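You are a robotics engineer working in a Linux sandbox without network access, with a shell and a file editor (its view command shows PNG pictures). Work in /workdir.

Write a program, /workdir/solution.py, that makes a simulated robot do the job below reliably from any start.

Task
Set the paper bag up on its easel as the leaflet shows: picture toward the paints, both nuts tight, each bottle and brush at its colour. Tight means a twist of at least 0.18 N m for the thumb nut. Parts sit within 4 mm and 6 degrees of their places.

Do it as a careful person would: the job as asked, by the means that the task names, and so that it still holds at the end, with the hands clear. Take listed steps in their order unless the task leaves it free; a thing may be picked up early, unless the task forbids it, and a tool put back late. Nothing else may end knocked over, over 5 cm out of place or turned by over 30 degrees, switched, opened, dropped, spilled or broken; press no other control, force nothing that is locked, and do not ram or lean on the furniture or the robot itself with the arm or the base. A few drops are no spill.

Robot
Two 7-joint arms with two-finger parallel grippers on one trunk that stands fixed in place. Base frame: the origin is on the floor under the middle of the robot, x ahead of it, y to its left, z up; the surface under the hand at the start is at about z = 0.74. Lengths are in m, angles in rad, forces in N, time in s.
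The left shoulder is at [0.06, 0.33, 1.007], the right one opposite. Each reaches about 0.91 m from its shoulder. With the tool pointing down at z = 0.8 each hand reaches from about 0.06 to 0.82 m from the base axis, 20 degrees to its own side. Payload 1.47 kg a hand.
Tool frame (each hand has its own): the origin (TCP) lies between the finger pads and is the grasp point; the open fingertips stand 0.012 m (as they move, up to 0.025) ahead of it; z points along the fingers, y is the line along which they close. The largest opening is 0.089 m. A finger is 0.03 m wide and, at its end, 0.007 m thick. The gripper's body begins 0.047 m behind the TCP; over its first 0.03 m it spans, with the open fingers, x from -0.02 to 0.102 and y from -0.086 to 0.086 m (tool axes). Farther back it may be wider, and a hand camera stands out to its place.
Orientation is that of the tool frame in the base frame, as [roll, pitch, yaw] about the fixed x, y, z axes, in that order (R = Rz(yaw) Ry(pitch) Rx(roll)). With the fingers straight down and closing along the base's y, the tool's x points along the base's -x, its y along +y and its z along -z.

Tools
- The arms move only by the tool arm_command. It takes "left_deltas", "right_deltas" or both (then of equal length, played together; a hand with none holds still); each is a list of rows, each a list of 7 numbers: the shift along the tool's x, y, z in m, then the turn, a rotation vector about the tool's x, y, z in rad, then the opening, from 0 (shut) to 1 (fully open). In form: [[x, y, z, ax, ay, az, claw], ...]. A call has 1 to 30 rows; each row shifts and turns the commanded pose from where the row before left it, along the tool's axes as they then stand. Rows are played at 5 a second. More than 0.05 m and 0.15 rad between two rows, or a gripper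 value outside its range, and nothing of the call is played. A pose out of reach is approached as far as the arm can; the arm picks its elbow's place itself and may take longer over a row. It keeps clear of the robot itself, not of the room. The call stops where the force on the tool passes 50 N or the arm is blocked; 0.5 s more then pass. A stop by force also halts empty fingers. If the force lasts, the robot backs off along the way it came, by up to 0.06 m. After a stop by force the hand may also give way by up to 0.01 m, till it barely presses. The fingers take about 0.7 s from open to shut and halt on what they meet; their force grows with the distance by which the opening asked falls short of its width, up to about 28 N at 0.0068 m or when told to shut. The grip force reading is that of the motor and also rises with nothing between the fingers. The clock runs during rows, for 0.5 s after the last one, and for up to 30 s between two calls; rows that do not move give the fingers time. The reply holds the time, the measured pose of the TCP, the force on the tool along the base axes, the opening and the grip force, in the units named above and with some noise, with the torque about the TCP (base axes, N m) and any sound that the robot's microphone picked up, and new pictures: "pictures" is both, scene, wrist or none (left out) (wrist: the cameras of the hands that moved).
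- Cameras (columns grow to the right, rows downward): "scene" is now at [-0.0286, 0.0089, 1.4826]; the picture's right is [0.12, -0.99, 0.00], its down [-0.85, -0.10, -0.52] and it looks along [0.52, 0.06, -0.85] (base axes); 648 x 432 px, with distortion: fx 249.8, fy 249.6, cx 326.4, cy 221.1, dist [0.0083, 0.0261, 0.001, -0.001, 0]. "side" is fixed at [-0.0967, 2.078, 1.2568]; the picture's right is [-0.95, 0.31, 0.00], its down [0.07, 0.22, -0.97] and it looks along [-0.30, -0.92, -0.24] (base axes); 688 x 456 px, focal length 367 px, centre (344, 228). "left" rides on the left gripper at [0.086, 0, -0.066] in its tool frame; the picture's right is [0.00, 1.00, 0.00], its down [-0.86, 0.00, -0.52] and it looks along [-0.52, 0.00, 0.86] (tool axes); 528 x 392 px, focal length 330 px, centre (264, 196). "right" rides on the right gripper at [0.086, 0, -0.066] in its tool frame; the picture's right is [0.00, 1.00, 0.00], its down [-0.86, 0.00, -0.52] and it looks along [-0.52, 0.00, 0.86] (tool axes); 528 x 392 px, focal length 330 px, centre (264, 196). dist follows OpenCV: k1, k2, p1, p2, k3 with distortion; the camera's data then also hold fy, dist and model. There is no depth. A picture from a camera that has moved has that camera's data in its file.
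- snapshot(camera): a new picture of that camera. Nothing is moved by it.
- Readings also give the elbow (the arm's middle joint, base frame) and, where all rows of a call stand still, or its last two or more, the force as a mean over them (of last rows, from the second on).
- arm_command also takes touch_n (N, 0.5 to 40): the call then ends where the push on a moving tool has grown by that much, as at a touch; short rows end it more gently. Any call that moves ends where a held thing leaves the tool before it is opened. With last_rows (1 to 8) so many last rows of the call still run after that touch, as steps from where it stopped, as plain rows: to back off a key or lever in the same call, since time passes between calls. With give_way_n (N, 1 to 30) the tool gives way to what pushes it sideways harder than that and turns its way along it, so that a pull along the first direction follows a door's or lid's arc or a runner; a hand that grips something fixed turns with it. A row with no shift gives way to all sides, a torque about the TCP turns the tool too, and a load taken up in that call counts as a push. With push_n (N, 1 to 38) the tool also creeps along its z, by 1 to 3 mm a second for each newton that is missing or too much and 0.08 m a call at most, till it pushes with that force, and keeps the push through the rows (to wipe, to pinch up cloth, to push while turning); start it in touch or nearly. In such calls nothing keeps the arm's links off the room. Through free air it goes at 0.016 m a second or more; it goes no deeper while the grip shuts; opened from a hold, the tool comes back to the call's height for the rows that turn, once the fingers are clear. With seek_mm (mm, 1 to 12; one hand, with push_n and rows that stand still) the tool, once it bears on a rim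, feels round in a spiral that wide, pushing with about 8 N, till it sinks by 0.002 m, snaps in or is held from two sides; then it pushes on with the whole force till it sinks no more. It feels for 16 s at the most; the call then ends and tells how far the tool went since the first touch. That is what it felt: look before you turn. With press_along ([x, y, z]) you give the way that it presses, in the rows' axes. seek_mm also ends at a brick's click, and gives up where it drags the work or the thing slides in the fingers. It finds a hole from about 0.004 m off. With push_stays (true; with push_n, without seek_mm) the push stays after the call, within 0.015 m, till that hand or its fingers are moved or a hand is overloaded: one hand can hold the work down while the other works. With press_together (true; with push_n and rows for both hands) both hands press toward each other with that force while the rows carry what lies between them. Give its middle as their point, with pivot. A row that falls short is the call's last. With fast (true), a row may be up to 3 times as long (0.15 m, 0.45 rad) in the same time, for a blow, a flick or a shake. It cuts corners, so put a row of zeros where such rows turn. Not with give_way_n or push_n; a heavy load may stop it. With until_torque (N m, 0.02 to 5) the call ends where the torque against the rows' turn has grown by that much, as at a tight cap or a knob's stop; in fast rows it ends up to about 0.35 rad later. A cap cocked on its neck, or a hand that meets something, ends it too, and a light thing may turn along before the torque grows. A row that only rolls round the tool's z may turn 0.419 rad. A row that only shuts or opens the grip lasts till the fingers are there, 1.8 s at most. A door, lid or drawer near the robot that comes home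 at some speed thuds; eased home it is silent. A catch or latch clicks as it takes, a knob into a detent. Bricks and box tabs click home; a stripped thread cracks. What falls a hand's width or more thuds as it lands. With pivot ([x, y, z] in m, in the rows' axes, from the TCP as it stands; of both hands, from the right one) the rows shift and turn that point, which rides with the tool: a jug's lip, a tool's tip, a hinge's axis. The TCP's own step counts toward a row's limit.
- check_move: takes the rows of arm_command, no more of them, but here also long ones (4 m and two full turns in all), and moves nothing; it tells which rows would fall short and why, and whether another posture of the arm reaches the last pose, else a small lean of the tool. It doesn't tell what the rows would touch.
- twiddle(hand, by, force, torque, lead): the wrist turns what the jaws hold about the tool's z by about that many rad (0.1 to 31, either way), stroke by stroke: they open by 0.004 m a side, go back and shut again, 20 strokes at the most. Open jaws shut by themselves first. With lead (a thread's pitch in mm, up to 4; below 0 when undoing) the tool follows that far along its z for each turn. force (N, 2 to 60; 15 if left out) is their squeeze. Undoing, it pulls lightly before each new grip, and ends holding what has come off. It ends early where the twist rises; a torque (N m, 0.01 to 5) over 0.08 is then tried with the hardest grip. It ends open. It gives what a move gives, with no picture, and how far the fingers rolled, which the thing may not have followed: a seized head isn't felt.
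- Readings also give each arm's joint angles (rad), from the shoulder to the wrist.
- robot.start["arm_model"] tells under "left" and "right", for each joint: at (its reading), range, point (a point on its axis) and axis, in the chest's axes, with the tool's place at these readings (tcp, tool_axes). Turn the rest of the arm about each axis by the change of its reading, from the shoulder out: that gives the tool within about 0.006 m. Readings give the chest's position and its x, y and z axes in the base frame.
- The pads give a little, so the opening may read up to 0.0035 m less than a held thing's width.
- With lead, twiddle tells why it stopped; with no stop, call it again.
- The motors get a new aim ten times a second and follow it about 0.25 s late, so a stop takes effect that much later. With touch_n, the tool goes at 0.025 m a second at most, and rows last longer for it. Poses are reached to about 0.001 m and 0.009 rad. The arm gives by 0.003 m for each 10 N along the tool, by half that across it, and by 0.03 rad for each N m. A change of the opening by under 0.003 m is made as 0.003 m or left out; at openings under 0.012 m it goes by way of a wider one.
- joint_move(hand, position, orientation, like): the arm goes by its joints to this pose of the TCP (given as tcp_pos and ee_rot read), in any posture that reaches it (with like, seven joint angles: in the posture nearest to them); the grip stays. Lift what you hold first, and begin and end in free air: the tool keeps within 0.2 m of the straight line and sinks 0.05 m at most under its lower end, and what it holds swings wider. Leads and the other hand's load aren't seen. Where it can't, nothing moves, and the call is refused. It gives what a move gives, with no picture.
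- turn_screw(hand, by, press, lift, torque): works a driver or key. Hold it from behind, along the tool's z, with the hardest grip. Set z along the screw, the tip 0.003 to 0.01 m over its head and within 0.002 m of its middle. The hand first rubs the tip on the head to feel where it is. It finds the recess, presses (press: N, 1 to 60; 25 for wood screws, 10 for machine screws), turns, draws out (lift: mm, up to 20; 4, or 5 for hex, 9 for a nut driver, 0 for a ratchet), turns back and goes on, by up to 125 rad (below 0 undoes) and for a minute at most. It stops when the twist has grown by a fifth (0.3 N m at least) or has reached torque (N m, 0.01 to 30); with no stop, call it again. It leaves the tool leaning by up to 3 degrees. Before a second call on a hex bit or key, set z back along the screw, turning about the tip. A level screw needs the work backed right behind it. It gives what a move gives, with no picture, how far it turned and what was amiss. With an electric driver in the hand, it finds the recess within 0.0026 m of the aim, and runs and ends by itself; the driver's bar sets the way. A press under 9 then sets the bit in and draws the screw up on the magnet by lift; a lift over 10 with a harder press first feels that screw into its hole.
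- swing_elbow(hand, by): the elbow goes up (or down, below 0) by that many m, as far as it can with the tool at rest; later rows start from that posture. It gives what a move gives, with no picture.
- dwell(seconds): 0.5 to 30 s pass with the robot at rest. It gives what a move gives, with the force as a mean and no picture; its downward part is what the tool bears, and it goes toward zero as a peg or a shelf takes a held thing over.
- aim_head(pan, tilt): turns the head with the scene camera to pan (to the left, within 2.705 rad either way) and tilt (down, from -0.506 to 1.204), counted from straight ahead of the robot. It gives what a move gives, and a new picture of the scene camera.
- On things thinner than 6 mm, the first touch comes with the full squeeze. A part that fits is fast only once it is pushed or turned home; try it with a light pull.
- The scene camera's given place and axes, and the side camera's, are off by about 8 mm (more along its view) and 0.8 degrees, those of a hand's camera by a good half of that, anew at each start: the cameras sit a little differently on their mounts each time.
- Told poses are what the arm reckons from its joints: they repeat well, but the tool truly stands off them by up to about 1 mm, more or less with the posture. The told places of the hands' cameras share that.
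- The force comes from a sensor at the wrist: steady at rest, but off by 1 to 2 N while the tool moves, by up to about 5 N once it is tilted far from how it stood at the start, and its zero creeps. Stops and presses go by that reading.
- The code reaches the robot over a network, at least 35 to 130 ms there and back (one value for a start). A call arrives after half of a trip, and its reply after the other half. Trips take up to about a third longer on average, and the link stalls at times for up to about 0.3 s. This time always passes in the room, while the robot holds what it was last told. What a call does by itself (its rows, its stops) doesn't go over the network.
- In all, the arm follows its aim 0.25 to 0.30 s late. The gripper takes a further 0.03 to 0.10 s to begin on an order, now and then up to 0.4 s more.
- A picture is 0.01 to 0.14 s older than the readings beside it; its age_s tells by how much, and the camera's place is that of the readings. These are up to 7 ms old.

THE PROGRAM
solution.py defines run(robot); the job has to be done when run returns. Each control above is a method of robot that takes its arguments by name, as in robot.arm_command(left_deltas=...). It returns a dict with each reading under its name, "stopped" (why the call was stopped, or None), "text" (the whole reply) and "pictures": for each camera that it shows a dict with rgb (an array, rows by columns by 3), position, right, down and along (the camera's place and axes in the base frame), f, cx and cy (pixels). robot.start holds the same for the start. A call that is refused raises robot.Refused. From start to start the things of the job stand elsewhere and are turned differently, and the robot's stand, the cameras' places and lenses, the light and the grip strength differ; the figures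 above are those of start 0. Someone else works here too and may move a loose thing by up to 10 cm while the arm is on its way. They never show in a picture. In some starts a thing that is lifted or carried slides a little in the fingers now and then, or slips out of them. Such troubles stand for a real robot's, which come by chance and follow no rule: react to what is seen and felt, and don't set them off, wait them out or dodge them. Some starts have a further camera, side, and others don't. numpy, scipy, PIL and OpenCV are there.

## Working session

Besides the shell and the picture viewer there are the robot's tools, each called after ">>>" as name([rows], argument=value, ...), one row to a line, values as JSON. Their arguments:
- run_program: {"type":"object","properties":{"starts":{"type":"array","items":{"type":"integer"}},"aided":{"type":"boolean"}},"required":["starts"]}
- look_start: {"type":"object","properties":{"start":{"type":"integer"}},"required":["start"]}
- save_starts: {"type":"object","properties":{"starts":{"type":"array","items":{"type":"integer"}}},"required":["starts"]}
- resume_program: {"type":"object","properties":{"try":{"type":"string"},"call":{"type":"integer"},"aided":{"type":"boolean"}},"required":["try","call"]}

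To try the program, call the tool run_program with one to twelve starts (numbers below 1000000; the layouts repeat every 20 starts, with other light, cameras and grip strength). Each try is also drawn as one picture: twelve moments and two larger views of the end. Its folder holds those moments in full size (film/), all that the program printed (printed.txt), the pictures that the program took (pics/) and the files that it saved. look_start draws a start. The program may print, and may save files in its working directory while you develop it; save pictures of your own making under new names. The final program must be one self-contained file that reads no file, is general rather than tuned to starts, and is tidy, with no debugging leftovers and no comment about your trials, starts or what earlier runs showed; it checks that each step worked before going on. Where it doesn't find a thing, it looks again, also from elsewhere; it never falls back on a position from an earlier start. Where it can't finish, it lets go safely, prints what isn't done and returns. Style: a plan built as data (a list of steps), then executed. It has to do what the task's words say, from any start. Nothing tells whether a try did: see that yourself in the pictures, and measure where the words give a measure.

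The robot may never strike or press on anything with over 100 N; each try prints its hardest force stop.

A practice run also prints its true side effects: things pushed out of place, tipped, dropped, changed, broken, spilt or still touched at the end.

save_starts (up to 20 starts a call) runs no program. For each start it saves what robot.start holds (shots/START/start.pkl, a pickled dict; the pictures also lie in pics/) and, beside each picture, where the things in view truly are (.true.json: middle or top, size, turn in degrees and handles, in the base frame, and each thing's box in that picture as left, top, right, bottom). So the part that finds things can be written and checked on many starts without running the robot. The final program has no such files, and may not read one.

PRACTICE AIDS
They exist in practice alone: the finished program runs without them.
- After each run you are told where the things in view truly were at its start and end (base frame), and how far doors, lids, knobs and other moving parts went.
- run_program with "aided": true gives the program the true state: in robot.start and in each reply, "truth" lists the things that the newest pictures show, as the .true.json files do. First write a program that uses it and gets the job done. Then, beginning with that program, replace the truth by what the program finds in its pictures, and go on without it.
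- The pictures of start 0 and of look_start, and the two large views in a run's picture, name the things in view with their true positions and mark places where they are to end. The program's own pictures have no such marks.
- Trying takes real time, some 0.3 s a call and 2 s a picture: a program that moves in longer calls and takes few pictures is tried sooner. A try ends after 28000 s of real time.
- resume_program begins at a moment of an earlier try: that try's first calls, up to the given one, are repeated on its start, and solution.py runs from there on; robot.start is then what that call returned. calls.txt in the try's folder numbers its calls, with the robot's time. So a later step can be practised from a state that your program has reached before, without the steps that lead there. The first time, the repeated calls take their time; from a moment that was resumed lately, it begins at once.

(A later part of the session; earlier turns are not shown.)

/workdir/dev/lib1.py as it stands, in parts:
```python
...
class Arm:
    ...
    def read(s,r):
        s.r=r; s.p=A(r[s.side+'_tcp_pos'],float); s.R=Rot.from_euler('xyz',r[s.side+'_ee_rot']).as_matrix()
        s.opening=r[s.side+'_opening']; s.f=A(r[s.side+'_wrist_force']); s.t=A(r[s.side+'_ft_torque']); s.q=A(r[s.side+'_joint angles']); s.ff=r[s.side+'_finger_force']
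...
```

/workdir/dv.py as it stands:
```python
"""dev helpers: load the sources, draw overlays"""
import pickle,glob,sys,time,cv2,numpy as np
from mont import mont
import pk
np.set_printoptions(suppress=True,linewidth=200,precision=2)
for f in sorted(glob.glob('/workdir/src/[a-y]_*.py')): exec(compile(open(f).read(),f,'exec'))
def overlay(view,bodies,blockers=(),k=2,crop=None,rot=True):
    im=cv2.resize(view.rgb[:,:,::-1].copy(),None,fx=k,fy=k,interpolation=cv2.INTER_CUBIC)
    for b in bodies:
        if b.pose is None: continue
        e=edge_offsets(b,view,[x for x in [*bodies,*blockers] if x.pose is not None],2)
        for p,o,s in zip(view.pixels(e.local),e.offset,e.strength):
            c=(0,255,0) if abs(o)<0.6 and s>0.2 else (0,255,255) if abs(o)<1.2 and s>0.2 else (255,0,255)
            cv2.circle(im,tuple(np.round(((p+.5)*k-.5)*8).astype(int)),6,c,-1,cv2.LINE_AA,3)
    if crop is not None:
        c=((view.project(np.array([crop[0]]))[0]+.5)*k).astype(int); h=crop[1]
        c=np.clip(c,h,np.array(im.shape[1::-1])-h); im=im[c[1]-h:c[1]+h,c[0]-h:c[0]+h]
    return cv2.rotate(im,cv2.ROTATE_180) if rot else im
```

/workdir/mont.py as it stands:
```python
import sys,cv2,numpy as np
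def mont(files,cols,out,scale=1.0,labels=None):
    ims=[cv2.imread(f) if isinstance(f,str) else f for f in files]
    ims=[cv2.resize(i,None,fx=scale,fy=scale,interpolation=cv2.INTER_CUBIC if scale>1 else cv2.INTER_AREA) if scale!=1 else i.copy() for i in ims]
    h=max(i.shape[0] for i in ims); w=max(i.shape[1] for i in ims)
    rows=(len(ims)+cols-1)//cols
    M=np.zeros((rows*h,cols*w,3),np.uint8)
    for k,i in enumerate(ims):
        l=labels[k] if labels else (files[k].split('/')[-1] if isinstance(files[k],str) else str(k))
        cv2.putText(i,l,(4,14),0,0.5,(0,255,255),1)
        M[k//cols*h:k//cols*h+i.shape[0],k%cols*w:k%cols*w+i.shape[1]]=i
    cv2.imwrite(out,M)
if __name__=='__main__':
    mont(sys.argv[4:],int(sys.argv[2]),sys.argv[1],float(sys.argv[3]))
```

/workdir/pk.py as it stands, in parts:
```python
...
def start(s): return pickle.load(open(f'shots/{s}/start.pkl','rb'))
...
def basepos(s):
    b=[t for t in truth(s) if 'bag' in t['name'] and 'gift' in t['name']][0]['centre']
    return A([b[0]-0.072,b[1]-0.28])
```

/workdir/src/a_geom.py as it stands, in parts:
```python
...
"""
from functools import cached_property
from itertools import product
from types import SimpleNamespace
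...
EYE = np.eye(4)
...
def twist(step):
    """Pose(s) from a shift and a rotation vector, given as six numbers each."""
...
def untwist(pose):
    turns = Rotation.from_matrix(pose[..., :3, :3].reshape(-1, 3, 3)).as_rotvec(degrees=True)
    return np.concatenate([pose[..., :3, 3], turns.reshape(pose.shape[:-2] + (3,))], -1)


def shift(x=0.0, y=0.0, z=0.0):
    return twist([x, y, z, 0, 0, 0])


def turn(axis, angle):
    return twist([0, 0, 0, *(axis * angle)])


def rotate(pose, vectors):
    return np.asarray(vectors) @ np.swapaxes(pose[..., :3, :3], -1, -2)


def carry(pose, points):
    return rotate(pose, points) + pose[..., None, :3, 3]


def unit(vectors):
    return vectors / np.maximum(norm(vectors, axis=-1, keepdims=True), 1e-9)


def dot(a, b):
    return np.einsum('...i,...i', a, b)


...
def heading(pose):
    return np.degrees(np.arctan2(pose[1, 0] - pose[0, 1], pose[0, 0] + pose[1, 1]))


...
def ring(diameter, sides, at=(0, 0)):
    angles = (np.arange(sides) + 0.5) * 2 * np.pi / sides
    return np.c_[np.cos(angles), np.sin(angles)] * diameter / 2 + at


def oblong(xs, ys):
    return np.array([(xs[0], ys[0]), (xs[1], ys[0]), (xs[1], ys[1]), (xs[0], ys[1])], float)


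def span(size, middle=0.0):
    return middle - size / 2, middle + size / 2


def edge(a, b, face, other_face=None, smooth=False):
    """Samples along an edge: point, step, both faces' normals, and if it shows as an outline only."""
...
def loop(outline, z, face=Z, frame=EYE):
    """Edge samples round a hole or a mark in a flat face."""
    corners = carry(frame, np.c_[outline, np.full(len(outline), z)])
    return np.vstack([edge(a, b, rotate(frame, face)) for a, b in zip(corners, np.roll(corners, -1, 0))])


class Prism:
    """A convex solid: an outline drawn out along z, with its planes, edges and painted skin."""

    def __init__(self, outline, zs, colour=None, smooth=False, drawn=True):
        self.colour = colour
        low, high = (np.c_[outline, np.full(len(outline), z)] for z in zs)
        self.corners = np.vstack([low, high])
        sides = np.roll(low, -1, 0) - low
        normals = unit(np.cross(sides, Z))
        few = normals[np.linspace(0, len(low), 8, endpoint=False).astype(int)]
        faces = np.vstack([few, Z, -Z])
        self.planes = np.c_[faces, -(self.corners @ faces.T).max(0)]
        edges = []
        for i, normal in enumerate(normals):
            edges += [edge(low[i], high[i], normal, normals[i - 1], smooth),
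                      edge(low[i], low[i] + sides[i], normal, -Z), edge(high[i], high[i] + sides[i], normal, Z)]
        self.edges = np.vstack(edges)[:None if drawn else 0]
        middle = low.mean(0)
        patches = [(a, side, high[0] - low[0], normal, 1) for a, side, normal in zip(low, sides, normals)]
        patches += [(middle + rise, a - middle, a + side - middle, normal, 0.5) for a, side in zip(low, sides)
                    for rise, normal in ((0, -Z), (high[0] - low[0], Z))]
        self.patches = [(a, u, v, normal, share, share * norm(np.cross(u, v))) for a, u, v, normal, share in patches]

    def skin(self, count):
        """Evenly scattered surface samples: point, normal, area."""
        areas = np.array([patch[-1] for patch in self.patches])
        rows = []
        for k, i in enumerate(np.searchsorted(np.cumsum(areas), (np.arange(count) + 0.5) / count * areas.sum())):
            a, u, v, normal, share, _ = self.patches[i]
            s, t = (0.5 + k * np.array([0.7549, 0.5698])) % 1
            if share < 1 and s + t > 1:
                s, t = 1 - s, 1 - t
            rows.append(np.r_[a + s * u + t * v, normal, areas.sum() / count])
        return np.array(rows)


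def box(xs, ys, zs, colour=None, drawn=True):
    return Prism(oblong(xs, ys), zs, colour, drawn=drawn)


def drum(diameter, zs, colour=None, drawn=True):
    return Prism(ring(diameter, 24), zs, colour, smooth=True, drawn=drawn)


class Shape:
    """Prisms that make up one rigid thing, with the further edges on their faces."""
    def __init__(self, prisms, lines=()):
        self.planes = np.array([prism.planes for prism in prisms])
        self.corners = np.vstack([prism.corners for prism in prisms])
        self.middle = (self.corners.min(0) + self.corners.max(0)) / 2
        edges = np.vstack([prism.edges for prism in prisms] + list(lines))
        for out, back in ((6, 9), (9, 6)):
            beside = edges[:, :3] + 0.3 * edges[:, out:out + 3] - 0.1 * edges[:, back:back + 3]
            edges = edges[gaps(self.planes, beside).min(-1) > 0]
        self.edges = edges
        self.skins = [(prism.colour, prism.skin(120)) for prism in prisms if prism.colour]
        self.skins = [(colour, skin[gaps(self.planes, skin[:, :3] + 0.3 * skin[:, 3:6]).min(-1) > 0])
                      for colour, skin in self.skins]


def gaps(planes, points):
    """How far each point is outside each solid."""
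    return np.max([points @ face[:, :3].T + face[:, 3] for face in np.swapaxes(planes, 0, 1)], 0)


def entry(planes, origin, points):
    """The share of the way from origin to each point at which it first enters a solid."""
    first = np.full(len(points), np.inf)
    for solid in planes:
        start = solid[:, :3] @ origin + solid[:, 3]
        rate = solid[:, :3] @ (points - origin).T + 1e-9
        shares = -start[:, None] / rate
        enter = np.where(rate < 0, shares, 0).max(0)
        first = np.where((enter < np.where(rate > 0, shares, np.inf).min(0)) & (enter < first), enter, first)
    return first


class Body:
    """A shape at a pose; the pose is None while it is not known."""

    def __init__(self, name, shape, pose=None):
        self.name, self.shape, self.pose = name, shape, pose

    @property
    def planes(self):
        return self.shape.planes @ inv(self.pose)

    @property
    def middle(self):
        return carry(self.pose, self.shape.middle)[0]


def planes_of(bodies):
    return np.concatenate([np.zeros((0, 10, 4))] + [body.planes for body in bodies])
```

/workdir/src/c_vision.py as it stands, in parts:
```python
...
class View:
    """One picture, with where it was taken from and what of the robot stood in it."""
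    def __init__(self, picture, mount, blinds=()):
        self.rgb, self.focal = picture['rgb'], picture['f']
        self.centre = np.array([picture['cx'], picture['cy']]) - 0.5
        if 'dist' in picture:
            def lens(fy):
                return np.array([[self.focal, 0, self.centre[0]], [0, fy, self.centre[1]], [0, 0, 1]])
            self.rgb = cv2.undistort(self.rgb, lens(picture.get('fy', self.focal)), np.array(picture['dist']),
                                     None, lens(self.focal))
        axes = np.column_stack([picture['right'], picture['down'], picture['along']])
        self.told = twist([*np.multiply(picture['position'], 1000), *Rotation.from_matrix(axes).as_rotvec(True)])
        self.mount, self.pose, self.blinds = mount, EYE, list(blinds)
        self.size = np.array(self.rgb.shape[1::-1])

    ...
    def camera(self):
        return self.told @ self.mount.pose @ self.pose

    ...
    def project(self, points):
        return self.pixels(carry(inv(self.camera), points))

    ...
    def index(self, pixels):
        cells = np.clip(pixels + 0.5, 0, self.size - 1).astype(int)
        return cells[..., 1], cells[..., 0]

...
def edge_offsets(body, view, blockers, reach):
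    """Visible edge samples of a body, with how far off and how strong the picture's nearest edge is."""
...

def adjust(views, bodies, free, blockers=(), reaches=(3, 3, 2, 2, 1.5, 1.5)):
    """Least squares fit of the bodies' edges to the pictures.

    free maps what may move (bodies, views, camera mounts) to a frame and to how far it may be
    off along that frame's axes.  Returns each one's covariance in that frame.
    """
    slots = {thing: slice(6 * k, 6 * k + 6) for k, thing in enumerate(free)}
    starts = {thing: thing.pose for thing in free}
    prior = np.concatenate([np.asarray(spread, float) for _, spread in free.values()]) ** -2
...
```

View /workdir/v/a.png

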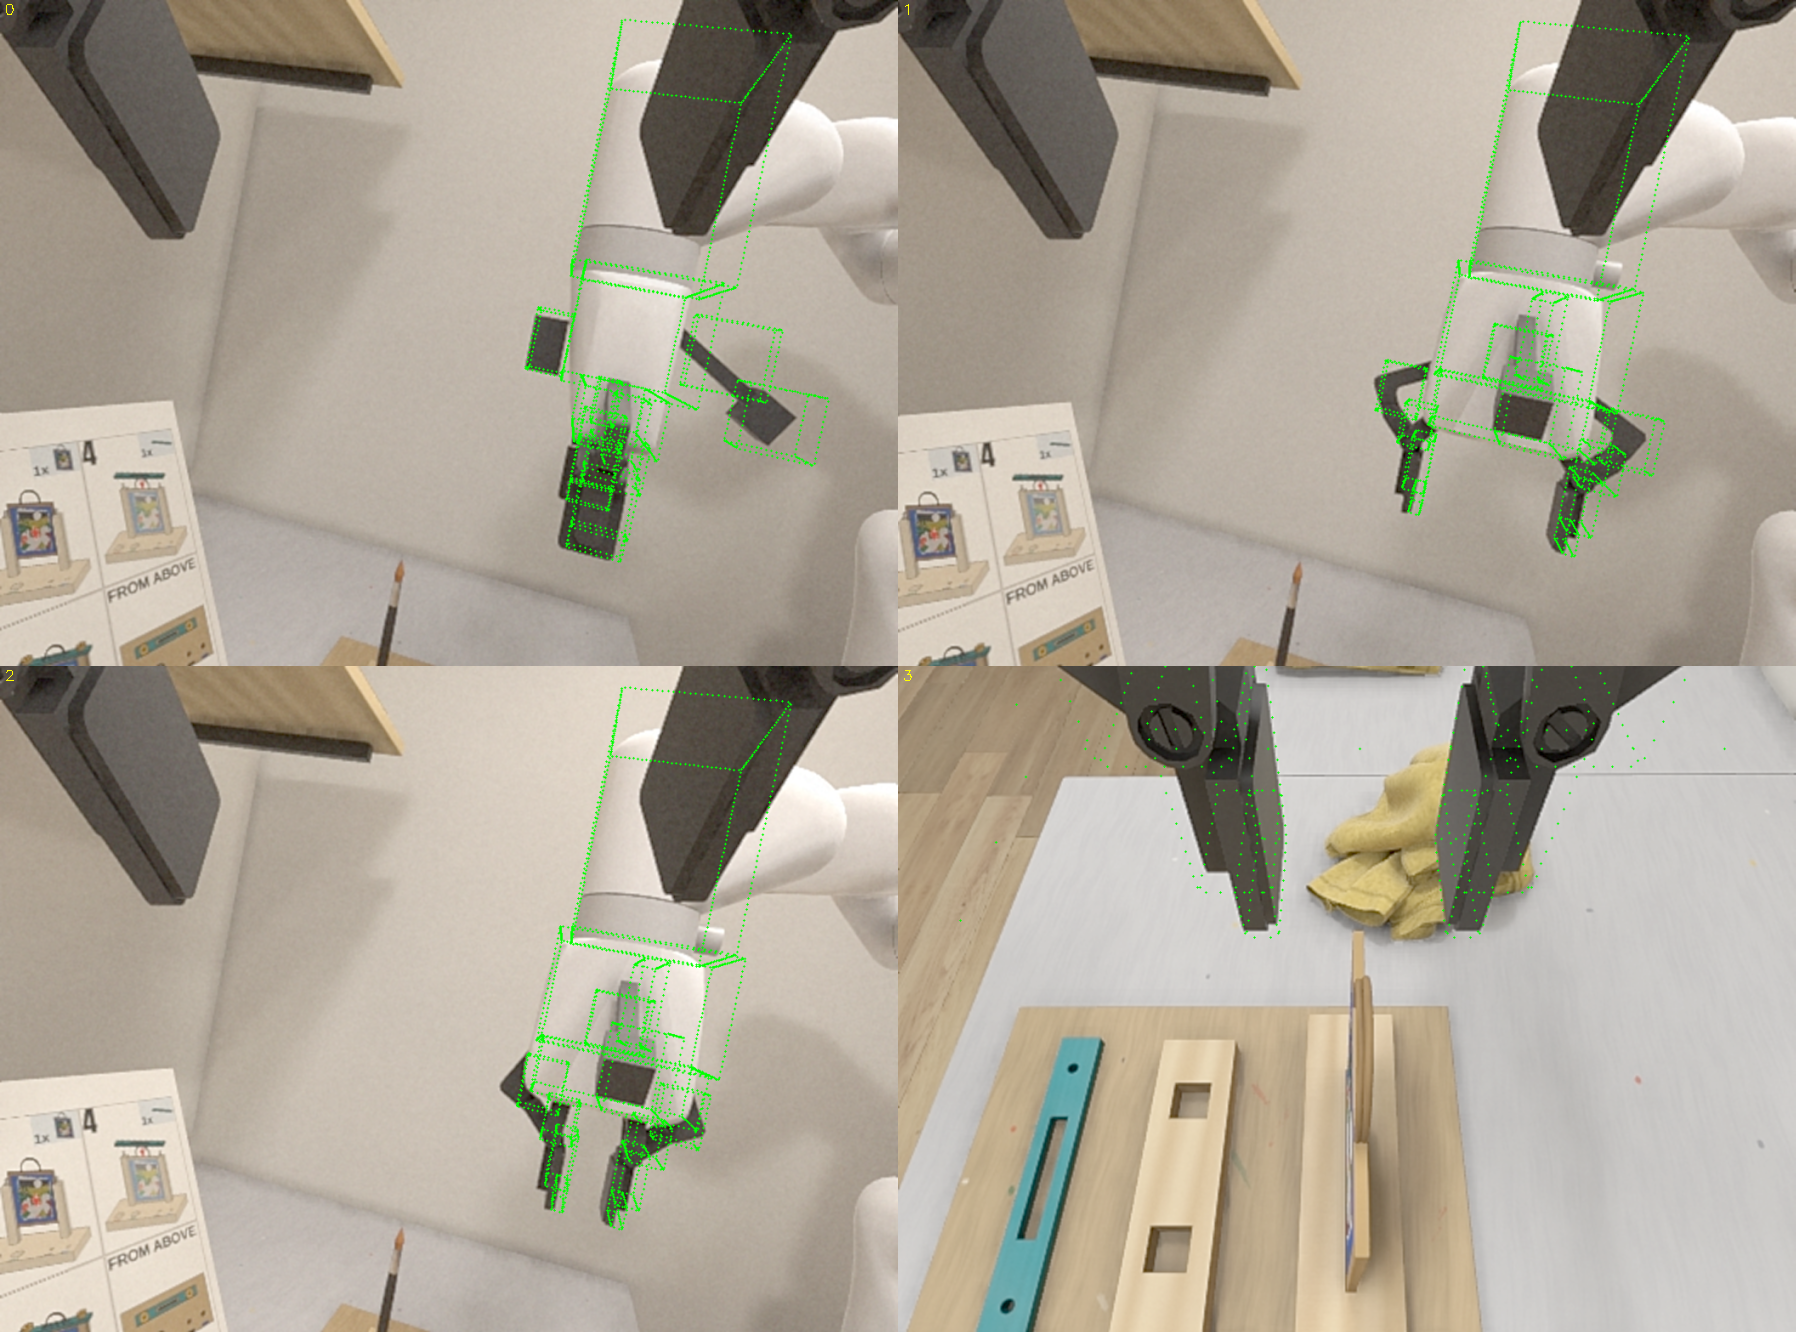

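```bash
cd /workdir && python - <<'EOF'
s=open('src/a_geom.py').read()
s=s.replace("from functools import cached_property\n","from functools import cache, cached_property\n")
a=s.index('class Prism:'); b=s.index('    def skin(self, count):')
s=s[:a]+'''class Prism:
    """A convex solid: an outline drawn out along frame's z, with its planes, edges and painted skin."""

    def __init__(self, outline, zs, colour=None, smooth=False, drawn=True, frame=EYE):
        self.colour = colour
        low, high = (carry(frame, np.c_[outline, np.full(len(outline), z)]) for z in zs)
        self.corners, up, rise = np.vstack([low, high]), frame[:3, 2], high[0] - low[0]
        sides = np.roll(low, -1, 0) - low
        normals = unit(np.cross(sides, up))
        faces = np.vstack([normals[np.linspace(0, len(low), 8, endpoint=False).astype(int)], up, -up])
        self.planes = np.c_[faces, -(self.corners @ faces.T).max(0)]
        edges, self.patches = [], []
        middle = low.mean(0)
        for a, side, normal, before in zip(low, sides, normals, np.roll(normals, 1, 0)):
            edges += [edge(a, a + rise, normal, before, smooth), edge(a, a + side, normal, -up),
                      edge(a + rise, a + rise + side, normal, up)]
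            self.patches += [(a, side, rise, normal, 1), (middle, a - middle, a + side - middle, -up, 0.5),
                             (middle + rise, a - middle, a + side - middle, up, 0.5)]
        self.edges = np.vstack(edges)
        self.drawn = drawn

'''+s[b:]
s=s.replace("areas = np.array([patch[-1] for patch in self.patches])","areas = np.array([share * norm(np.cross(u, v)) for _, u, v, _, share in self.patches])")
s=s.replace("a, u, v, normal, share, _ = self.patches[i]","a, u, v, normal, share = self.patches[i]")
s=s.replace("""        edges = np.vstack([prism.edges for prism in prisms] + list(lines))
""","""        self.rims = np.vstack([prism.edges[::3, :3] for prism in prisms] + [self.corners])
        edges = np.vstack([np.zeros((0, 13))] + [prism.edges for prism in prisms if prism.drawn] + list(lines))
""")
a=s.index('class Body:'); b=s.index('def planes_of')
s=s[:a]+'''class Body:
    """A shape at a pose, which rides on its parent if it has one.  local is None while it is not found."""

    def __init__(self, shape, local=None, parent=None):
        self.shape, self.local, self.parent = shape, local, parent

    @property
    def pose(self):
        return self.local if self.parent is None else self.parent.pose @ self.local

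    def put(self, pose, parent=None):
        self.local, self.parent = pose if parent is None else inv(parent.pose) @ pose, parent

    @property
    def planes(self):
        return self.shape.planes @ inv(self.pose)

    @property
    def middle(self):
        return carry(self.pose, self.shape.middle)[0]


'''+s[b:]
s=s.replace('''def entry(planes, origin, points):''','''def clearance(balls, radii, planes):
    """The least distance to the solids, for each set of balls; anything over 60 counts as 60."""
    least = np.full(len(balls), 60.0)
    for first in range(0, len(balls), 24):
        some = balls[first:first + 24]
        bounds = np.array(list(product(*zip(some.min((0, 1)), some.max((0, 1))))))
        near = planes[(planes[..., :3] @ bounds.T + planes[..., 3:]).min(-1).max(-1) < 60 + radii.max()]
        if len(near):
            apart = gaps(near.astype(np.float32), some.astype(np.float32)).min(-1) - radii
            least[first:first + 24] = np.minimum(apart.min(-1), 60)
    return least


def entry(planes, origin, points):''')
s=s.replace('''    return np.max([points @ face[:, :3].T + face[:, 3] for face in np.swapaxes(planes, 0, 1)], 0)''','''    flat, widest = points.reshape(-1, 3), -np.inf
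    for face in np.swapaxes(planes, 0, 1):
        widest = np.maximum(widest, flat @ face[:, :3].T + face[:, 3])
    return widest.reshape(points.shape[:-1] + (len(planes),))''')
open('src/a_geom.py','w').write(s)

s=open('src/c_vision.py').read()
s=s.replace("self.mount, self.pose, self.blinds = mount, EYE, list(blinds)","self.mount, self.local, self.blinds = mount, EYE, list(blinds)")
s=s.replace("return self.told @ self.mount.pose @ self.pose","return self.told @ self.mount.local @ self.local")
a=s.index('def adjust(')
s=s[:a]+'''def adjust(views, bodies, free, blockers=(), loose=(), reaches=(3, 3, 2, 2, 1.5, 1.5)):
    """Least squares fit of the bodies' edges to the pictures.

    free maps the bodies that may move to a frame and to how far they may be off along its axes;
    loose maps views and camera mounts to how far they may be off.  Returns each one's covariance.
    """
    loose = dict(loose)
    slots = {thing: slice(6 * k, 6 * k + 6) for k, thing in enumerate([*free, *loose])}
    starts = {body: (body.local, inv(body.pose) @ frame) for body, (frame, _) in free.items()}
    prior = np.concatenate([spread for _, spread in free.values()] + list(loose.values())).astype(float) ** -2
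    state = np.concatenate([np.zeros(6 * len(free))] + [untwist(thing.local) for thing in loose])
    solids = list(dict.fromkeys([*bodies, *blockers]))
    for reach in reaches:
        slopes, offsets, weights = [], [], []
        for view, body in product(views, bodies):
            edges = edge_offsets(body, view, solids, reach)
            depth = edges.local[:, 2:]
            pull = np.c_[edges.normal, -dot(edges.normal, edges.local[:, :2] / depth)] * view.focal / depth
            slope = np.zeros((len(pull), len(state)))
            for thing in (body, body.parent, view, view.mount):
                if thing in slots:
                    to_frame = inv(thing.pose @ starts[thing][1]) @ view.camera if thing in free else EYE
                    lever, way = carry(to_frame, edges.local), rotate(to_frame, pull if thing in free else -pull)
                    slope[:, slots[thing]] = np.c_[way, np.radians(np.cross(lever, way))]
            slopes.append(slope)
            offsets.append(edges.offset)
            weights.append(edges.strength * edges.length / 4)
        slope, offset, weight = np.vstack(slopes), np.concatenate(offsets), np.concatenate(weights)
        step = np.zeros(len(state))
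        for scale in (reach, reach / 2, reach / 3):
            trusted = slope.T * weight / (1 + ((offset - slope @ step) / scale) ** 2) ** 2
            covariance = inv(trusted @ slope + np.diag(prior))
            step = covariance @ (trusted @ offset - prior * state)
        state += step
        for thing, slot in slots.items():
            local, frame = starts.get(thing, (EYE, EYE))
            thing.local = local @ frame @ twist(state[slot]) @ inv(frame)
    return {thing: covariance[slot, slot] for thing, slot in slots.items()}


def spot_base(view):
    """Where the base's pattern of holes and marks best fits the picture, and how well."""
    scale, size = 3, 380
    pattern = np.full((56, 100, 3), (150, 115, 75), np.float32)
    for outline, colour in [(BASE_OUTLINE, (225, 190, 135)), *BASE_HOLES, *BASE_MARKS]:
        corners = (outline[:, ::-1] / scale + (49.5, 27.5)) * 16
        cv2.fillConvexPoly(pattern, corners.round().astype(np.int32), colour, shift=4)
    pattern = cv2.GaussianBlur(pattern, (0, 0), 0.8)
    grid = (np.mgrid[:size, :size].reshape(2, -1).T - size / 2) * scale
    best = -1, None
    for yaw in range(-88, 90, 4):
        plan = shift(550, 0, TABLE_HEIGHT + BOARD_THICKNESS) @ turn(Z, yaw)
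        pixels = view.project(carry(plan, np.c_[grid, np.full(len(grid), BASE_TOP)])).astype(np.float32)
        above = cv2.remap(view.rgb, pixels.reshape(size, size, 2), None, cv2.INTER_LINEAR).astype(np.float32)
        fits = cv2.matchTemplate(above, pattern, cv2.TM_CCOEFF_NORMED)
        cell = np.unravel_index(np.nan_to_num(fits).argmax(), fits.shape)
        if fits[cell] > best[0]:
            best = fits[cell], plan @ shift(*(np.add(cell, (27.5, 49.5)) - size / 2) * scale)
    return best


'''
open('src/c_vision.py','w').write(s)
EOF
cat > src/b_kit.py <<'EOF'
# ------------------------------------------------------------------ the hand

DOWN = np.diag([-1.0, 1, -1, 1])
LENS = shift(86, 0, -66) @ turn(Y, -31.2) @ turn(Z, 90)
WIDE_OPEN = 89


def fingertip(opening):
    """How far the fingertips stand ahead of the tool's point."""
    return np.sqrt(55 ** 2 - (opening / 2 - 9) ** 2) - 29.9


@cache
def hand(opening):
    """The gripper as boxes, and the same filled with balls for measuring clearances."""
    tip, pad = fingertip(opening), opening / 2
    finger = [(15, 0, 6.5, -14, 0), (15, 0, 13, -48, -14), (15, 3, 23, -68, -42), (8, 15, 45, -92, -58)]
    boxes = [((-x, x), sorted([side * (pad + inner), side * (pad + outer)]), (tip + back, tip + front))
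             for x, inner, outer, back, front in finger for side in (1, -1)]
    boxes += [(span(46), span(100), (-80, -47)), (span(74), span(104), (-150, -80)),
              ((-60, -37), span(40), (-120, -80)), ((72, 114), span(28), (-100, -60)),
              ((37, 85), span(12), (-135, -90)), (span(84), span(84), (-290, -150))]
    balls = []
    for limits in np.array(boxes, float):
        sizes = limits[:, 1] - limits[:, 0]
        radius = min(sizes.min() / 2, 25)
        counts = np.ceil((sizes - 2 * radius) / max(1.3 * radius, 7)).astype(int) + 1
        steps = [np.linspace(low + radius, high - radius, count) for (low, high), count in zip(limits, counts)]
        balls += [(*centre, radius) for centre in product(*steps)] + [(*corner, 0) for corner in product(*limits)]
    return SimpleNamespace(shape=Shape([box(*limits, drawn=False) for limits in boxes]), balls=np.array(balls))


def hand_clearance(tools, opening, planes):
    balls = hand(round(opening)).balls
    return clearance(carry(tools, balls[:, :3]), balls[:, 3], planes)


def grips_on(shape, width, spots, yaws, pitches, depths, sides=(0,), play=8):
    """The ways to hold a shape: the tool's pose in its frame, the jaws' width, their play, and a cost."""
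    ways = np.array(list(product(range(len(spots)), yaws, pitches, depths, sides)), float)
    spot, none = np.array(spots, float)[ways[:, 0].astype(int)], np.zeros(len(ways))
    tools = (twist(np.c_[spot, none, none, ways[:, 1]]) @ twist(np.c_[none, none, none, none, -ways[:, 2], none])
             @ DOWN @ twist(np.c_[ways[:, 4], none, ways[:, 3] - fingertip(width), none, none, none]))
    pad = np.array(list(product(np.arange(-13, 14, 2), [width / 2 - 1], fingertip(width) - np.arange(1, 38, 2))))
    area = 4.0 * (gaps(shape.planes, carry(tools, pad)).min(-1) < 0).sum(-1)
    fit = (area >= 40) & (hand_clearance(tools, width + 2 * play, shape.planes) > min(play, 4) - 1)
    cost = 150 / np.maximum(area, 1) + norm(spot[:, :2], axis=1) / 60 + 4 / play
    return [SimpleNamespace(tool=tool, width=width, play=play, cost=price) for tool, price in zip(tools[fit], cost[fit])]


# ------------------------------------------------------------------- the kit
# Each thing has its origin in the middle of its underside, x to the back of the easel and y to the left.

TABLE_HEIGHT, BOARD_THICKNESS, RACK_TOP, RACK_FLOOR = 740, 9, 22, 4
BASE_TOP, WELL_FLOOR, POST_X, POST_Y, WELL_X = 30, 10, 35, 73.5, -35
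POST_HEIGHT, STUD_HEIGHT, BAR_THICKNESS, NUT_HEIGHT = 191, 21, 10, 14
POST_TOP = WELL_FLOOR + POST_HEIGHT
WELLS = {'red': (100, 33.4, (190, 60, 50)), 'green': (40, 33.4, (60, 110, 75)),
         'black': (-55, 13, (60, 60, 60)), 'blue': (-105, 13, (70, 100, 180))}
FACING_FRONT = turn(Y, -90)
ALL_ROUND, PITCHES = range(0, 360, 30), range(-80, 81, 10)

BASE_OUTLINE = oblong(span(140), span(270))
BASE_HOLES = [(outline, (110, 80, 50)) for outline in
              [oblong(span(24.8, POST_X), span(24.8, y)) for y in (POST_Y, -POST_Y)]
              + [ring(size, 24, (WELL_X, y)) for y, size, _ in WELLS.values()]]
BASE_MARKS = [(oblong(span(7.9, -62.6), span(23.4, y)), rgb) for y, _, rgb in WELLS.values()]
BASE = Shape([Prism(BASE_OUTLINE, (0, BASE_TOP))], [loop(outline, BASE_TOP) for outline, _ in BASE_HOLES + BASE_MARKS])

BOARD = Shape([box(span(330, -20), span(820), (-BOARD_THICKNESS, 0))])
RACKS = Shape([box(span(50, -35), span(180, 280), (0, RACK_TOP)), box(span(60, 70), span(220, 280), (0, RACK_TOP)),
               box(span(40, 70), span(150, -275), (0, RACK_TOP))])
TABLE = Shape([box((-235, 600), span(2000), (-99, -BOARD_THICKNESS), drawn=False)])
KEEP_OUT = [Shape([box(*limits, drawn=False)]) for limits in
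            [((185, 600), (-600, 150), (-9, 270)), ((-20, 600), (465, 900), (-9, 115)), ((270, 600), span(2000), (-9, 999))]]
UNSURVEYED = Shape([box((-235, 185), span(1000), (0, 110), drawn=False)])


def kind(shape, grips, rests, rack_depth=0, yaws=(0, 180), flips=False):
    """A kind of part: how it can be held and lie, which turns about z leave it alike, and if it has a top."""
    return SimpleNamespace(shape=shape, grips=grips, rests=np.array(rests), yaws=yaws, flips=flips,
                           round=yaws is ALL_ROUND)


@cache
def upright():
    half, groove, top = 11.8, 3.4, POST_HEIGHT
    shape = Shape([box((-half, -groove), span(2 * half), (0, top), 'pine'), box((groove, half), span(2 * half), (0, top), 'pine'),
                   box(span(2 * groove), span(12), (20, top), drawn=False), box(span(2 * groove), span(2 * half), (0, 20)),
                   drum(6, (top, top + STUD_HEIGHT))])
    grips = grips_on(shape, 24, [(0, 0, 175), (0, 0, 150), (0, 0, 110)], range(0, 360, 90), PITCHES, [18])
    return kind(shape, grips, [EYE, turn(Y, 90), turn(Y, 90) @ turn(Z, 90)])


@cache
def bag():
    handle = [(170, -29.5), (190, -29.5), (205, -23), (214, -8), (214, 8), (205, 23), (190, 29.5), (170, 29.5)]
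    shape = Shape([box(span(4.8), span(132.6), (0, 170)), Prism(np.array(handle), span(5), drawn=False, frame=FACING_FRONT)],
                  [loop(oblong((10, 160), span(119.6)), 2.4, frame=FACING_FRONT)])
    grips = grips_on(shape, 5, [(0, y, 165) for y in (-30, 0, 30)], (90, 270), PITCHES, [14])
    by_handle = grips_on(shape, 5, [(0, y, 204) for y in (-12, 0, 12)], (90, 270), PITCHES, [12, 20])
    for grip in by_handle:
        grip.cost += 2.5
    return kind(shape, grips + by_handle, [turn(Y, 90), turn(Y, -90)], yaws=(0,))


@cache
def bar():
    zs = 0, BAR_THICKNESS
    shape = Shape([box(xs, span(77), zs, 'teal') for xs in ((-13.9, -6), (6, 13.9))]
                  + [box(span(27.8), ys, zs, 'teal') for ys in ((-98, -38.5), (38.5, 98))],
                  [loop(ring(7.8, 12, (0, y)), z, face) for y in (POST_Y, -POST_Y) for z, face in zip(zs, (-Z, Z))])
    pitches, depths = range(-50, 51, 10), np.arange(-12, 4, 1.5)
    grips = grips_on(shape, 28, [(0, y, 5) for y in (-50, -25, 0, 25, 50)], (90, 270), pitches, depths)
    by_rail = grips_on(shape, 8, [(-10, 0, 5), (10, 0, 5)], (90, 270), pitches, depths, play=2.6)
    return kind(shape, grips + by_rail, [EYE, turn(Y, 90)], flips=True)


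@cache
def nut():
    zs = 0, NUT_HEIGHT
    shape = Shape([drum(27.6, zs, 'ochre')], [loop(ring(6, 12), z, face) for z, face in zip(zs, (-Z, Z))])
    grips = grips_on(shape, 27, [(0, 0, 7)], ALL_ROUND, range(-60, 61, 10), (-2, 0.5, 3, 5.2), (-7, 0, 7), play=7)
    return kind(shape, grips, [EYE, turn(Y, 45), turn(Y, 90)], yaws=ALL_ROUND, flips=True)


@cache
def bottle(colour):
    shape = Shape([drum(32, (0, 70), colour), drum(25.5, (70, 100), 'white')])
    grips = (grips_on(shape, 25.5, [(0, 0, 90)], ALL_ROUND, range(-30, 31, 10), [9])
             + grips_on(shape, 32, [(0, 0, 62)], ALL_ROUND, PITCHES, [10, 14]))
    return kind(shape, grips, [EYE, turn(Y, 90)], yaws=ALL_ROUND)


@cache
def brush(colour):
    shape = Shape([drum(12, (0, 104), colour), drum(10.5, (104, 129)), drum(10, (129, 150), drawn=False)])
    grips = grips_on(shape, 12, [(0, 0, 100), (0, 0, 85)], ALL_ROUND, PITCHES, [4, 10])
    return kind(shape, grips, [turn(Y, 90)], yaws=ALL_ROUND)


class Part(Body):
    """A part with its place on the base, how far above that it enters, and its place in a rack if it has one."""

    def __init__(self, name, sort, place, depth, rack=None):
        super().__init__(sort.shape)
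        self.name, self.kind, self.place, self.depth = name, sort, shift(*place), depth
        self.rack = rack and shift(*rack, RACK_FLOOR)


def kit():
    nut_z, well = POST_TOP + BAR_THICKNESS + 6, BASE_TOP - WELL_FLOOR
    parts = [Part('right upright', upright(), (POST_X, -POST_Y, WELL_FLOOR), well, (-35, 235)),
             Part('left upright', upright(), (POST_X, POST_Y, WELL_FLOOR), well, (-35, 325)),
             Part('bag', bag(), (POST_X, 0, BASE_TOP), POST_TOP - BASE_TOP, (71, 280)),
             Part('bar', bar(), (POST_X, 0, POST_TOP), STUD_HEIGHT),
             Part('left nut', nut(), (POST_X, POST_Y, nut_z), POST_TOP + STUD_HEIGHT - nut_z),
             Part('right nut', nut(), (POST_X, -POST_Y, nut_z), POST_TOP + STUD_HEIGHT - nut_z)]
    parts += [Part(f'{colour} bottle', bottle(colour), (WELL_X, WELLS[colour][0], WELL_FLOOR), well)
              for colour in ('red', 'green')]
    parts += [Part(f'{colour} brush', brush(colour), (WELL_X, WELLS[colour][0], WELL_FLOOR), well, (70, y))
              for colour, y in (('black', -315), ('blue', -235))]
    return {part.name: part for part in parts}


EOF
cat > t3.py <<'EOF'
import time; t0=time.time()
from dv import *
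print(time.time()-t0); K=kit(); print(time.time()-t0)
for n,p in K.items(): print(n,len(p.kind.grips),len(p.shape.edges),len(p.shape.rims),np.percentile([g.cost for g in p.kind.grips],[0,50,100]))
print(len(hand(40).balls))
for s in range(20):
    t0=time.time(); v=View(pk.start(s)['pictures']['scene'],Body(None,EYE)); f,p=spot_base(v)
    print(s,round(float(f),2),p[:2,3]-pk.basepos(s)*1000,round(heading(p)),round(time.time()-t0,1))
EOF
python t3.py
```

```text
0.36453819274902344
0.9761731624603271
right upright 148 748 459 [0.68 0.74 0.82]
left upright 148 748 459 [0.68 0.74 0.82]
bag 268 552 208 [0.64 3.32 3.5 ]
bar 872 476 204 [1.09 2.31 4.83]
left nut 1872 120 104 [1.42 1.89 3.98]
right nut 1872 120 104 [1.42 1.89 3.98]
red bottle 492 552 392 [0.92 1.1  1.54]
green bottle 492 552 392 [0.92 1.1  1.54]
black brush 708 744 592 [1.09 1.33 1.79]
blue brush 708 744 592 [1.09 1.33 1.79]
307
0 0.81 [3.5 9.5] 0 0.8
1 0.88 [ 9.5 -5.5] 0 0.7
2 0.83 [-18.5 -11.5] 0 0.8
3 0.84 [-15.5   0.5] 0 0.8
4 0.83 [14.5  6.5] 0 0.8
5 0.89 [18.5 18.5] 0 0.8
6 0.88 [ 6.5 -6.5] 0 0.8
7 0.73 [-12.5   4.5] 0 0.8
8 0.9 [ 19.5 -13.5] 0 0.8
9 0.82 [ 7.5 -5.5] 0 0.8
10 0.85 [17.5 -8.5] 0 0.8
11 0.85 [4.5 1.5] 0 0.8
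12 0.83 [7.5 0.5] 0 0.8
13 0.79 [-4.5  2.5] 0 0.8
14 0.84 [ 16.5 -15.5] 0 0.8
15 0.8 [-10.5   6.5] 0 0.8
16 0.87 [5.5 2.5] 0 0.8
17 0.81 [ 7.5 18.5] 0 0.8
18 0.86 [-17.5 -10.5] 0 0.8
19 0.89 [22.5 -6.5] 0 0.8
```

```bash
cd /workdir && grep -h -m3 -i 'touch\|STOPPED' runs/006_start12/printed.txt runs/007_start12/printed.txt runs/004_start16/printed.txt | cut -c1-400; head -30 runs/006_start12/calls.txt; cat dev/e5.py | head -70
```

```text
STOPPED stopped in row 8 (left hand): the force on the tool changed by as much
STOPPED stopped in row 8 (left hand): the force on the tool changed by as much
STOPPED stopped in row 15 (left hand): the force on the tool changed by as muc
STOPPED stopped in row 9 (right hand): the force on the tool changed by as muc
STOPPED stopped in row 9 (right hand): the force on the tool changed by as muc
CHECK {'stopped': None, 'text': 'every row is in reach', 'every row is in reach': ''}
CHECK {'stopped': None, 'text': 'left hand would fall short: row 1, 2 (row 1: joint 7 at its end (1 is at the shoulder); short by 0.019 m and 0.332 rad; another posture of the arm reaches the last pose)', 'left hand would fall short': 'row 1, 2 (row 1: joint 7 at its end (1 is at the shoulder); short by 0.019 m and 0.332 rad; another posture of the arm reaches the last pose)'}
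CHECK {'stopped': None, 'text': 'every row is in reach', 'every row is in reach': ''}
1 3.0 s arm_command
2 4.8 s arm_command
3 6.4 s arm_command
4 7.7 s arm_command
5 9.3 s arm_command
6 11.5 s arm_command
7 12.5 s arm_command
8 13.7 s arm_command
9 13.8 s snapshot
10 16.1 s arm_command
11 17.4 s arm_command
12 18.4 s arm_command
13 22.0 s arm_command
14 23.6 s arm_command
15 25.6 s arm_command
16 27.3 s arm_command
17 29.3 s arm_command
18 30.1 s arm_command
19 31.3 s arm_command
20 31.4 s snapshot
21 33.7 s arm_command
22 34.7 s arm_command
23 35.8 s arm_command
24 39.0 s arm_command
25 41.0 s arm_command
26 42.2 s arm_command
27 45.3 s arm_command
28 47.5 s arm_command
29 49.1 s arm_command
30 51.1 s arm_command
def insert(a,p,R,depth,name,touch=4,tol=0.003):
    p=A(p)
    a.go(p+[0,0,depth+0.012],R)
    for k,d in enumerate([(0,0),(0,-1),(0,1),(1,0),(-1,0),(1,-1),(-1,-1),(1,1),(-1,1)]):
        o=A([*d,0])*1.3e-3
        a.go(p+o+[0,0,depth+0.004],R,step=0.004)
        e=(p+o-a.p)*[1,1,0]
        if k==0: a.snap(name+'_hover')
        a.go(p+o+e+[0,0,-0.006],R,step=0.004,touch_n=touch)
        if a.p[2]-p[2]<tol+0.002: print('INSERTED',name,k,a.p[2]-p[2]); return True
        a.go(p+o+[0,0,depth+0.008],R)
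    raise RuntimeError('no insert '+name)
def tail(r): return r['text'].split('head pan')[1][20:], r['stopped']
def run(robot):
    L=Arm(robot,'left'); R=Arm(robot,'right')
    T=robot.start['truth']
    def get(n): return [t for t in T if n in t['name']]
    B=A(get('gift')[0]['centre'])*[1,1,0]-[0.072,0.28,0]
    R.go([0.35,-0.40,1.1],tool(-20))
    for k,(uy,sy) in enumerate(((0.235,-0.0735),(0.325,0.0735))):
        U=B+[-0.035,uy,0]
        L.go(U+[0,0,1.02],tool(),claw=0.6)
        L.go(U+[0,0,0.935],tool(),step=0.02)
        L.grip(0)
        L.go(U+[0,0,1.0],tool(),step=0.015)
        S=B+[0.035,sy,0]
        L.go(S+[0,0,1.0],tool())
        insert(L,S+[0,0,0.941],tool(),0.02,f'up{k}')
        L.grip(0.045)
        L.go(S+[0,0,1.02],tool())
    G=B+[0.072,0.28,0]
    L.go(G+[0,0,1.05],tool(90),claw=0.4)
    L.go(G+[0,0,0.925],tool(90),step=0.02)
    L.grip(0)
    L.go(G+[0,0,1.16],tool(90),step=0.02)
    S=B+[0.035,0,0]
    L.go(S+[0,0,1.16],tool(90))
    insert(L,S+[0,-0.0005,0.951],tool(90),0.166,'bag',3)
    L.grip(0.03)
    L.go(S+[0,0,1.06],tool(90))
    L.snap('easel')
    b=get('slotted')[0]; Rb=tool((b['yaw']%180)); P=A(b['centre'])*[1,1,0]
    L.go(P+[0,0,1.06],Rb,claw=0.6)
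    L.go(P+[0,0,0.82],Rb); L.snap('barabove')
    L.go(P+[0,0,0.76],Rb,step=0.005,touch_n=4)
    L.go(L.cp+[0,0,0.005]); L.grip(0); h=L.p[2]-0.749; L.snap('bargrip')
    L.go(P+[0,0,1.04],Rb)
    L.go(S+[0,0,1.04],tool(90)); L.snap('barhigh')
    insert(L,S+[0,0,0.945+h],tool(90),0.026,'bar',3)
    L.snap('barin')
    L.grip(0.045); L.go(S+[0,0,1.06],tool(90)); r=L.snap('bardone'); print(tr(r,'bar'),tr(r,'upright'),tr(r,'bag'))
    L.go([0.35,0.40,1.1],tool(30))
    for k,n in enumerate([t for t in get('nut') if t['tilt']<5]):
        P=A(n['centre'])*[1,1,0]; Rn=tool(-30)
        R.go(P+[0,0,1.02],Rn,claw=0.5); R.go(P+[0,0,0.82],Rn); R.snap(f'nutabove{k}')
        R.go(P+[0,0,0.775],Rn,step=0.01); R.grip(0); R.snap(f'nutgrip{k}')
        R.go(P+[0,0,1.03],Rn)
        S=B+[0.035,(-0.0735,0.0735)[k],0]
        R.go(S+[0,0,1.03],tool(-30))
        R.go(S+[0,0,1.003],step=0.005); R.snap(f'nuthover{k}')
        if k==0:
            L.look(S+[0,0,1.0],0.25,-20,50,'nutside')
        R.go(S+[0,0,0.98],step=0.001,touch_n=3); r=R.snap(f'nuton{k}'); print(tr(r,'nut'))
        for i in range(4):
            r=robot.twiddle(hand='right',by=25.0,force=15,torque=0.3,lead=1.0); R.read(r); R.cp,R.cR=R.p,R.R; R.claw=R.opening/0.089
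            print('TW',r['time'],R.p,R.opening,R.q,tail(r))
            if k==0: r2=L.snap(f'nutside{i}'); print(tr(r2,'nut'))
            if 'twist' in r['text']: break
        R.go(R.cp+[0,0,0.06],claw=0.5)
        if k==0: L.go([0.35,0.40,1.1],tool(30))
```

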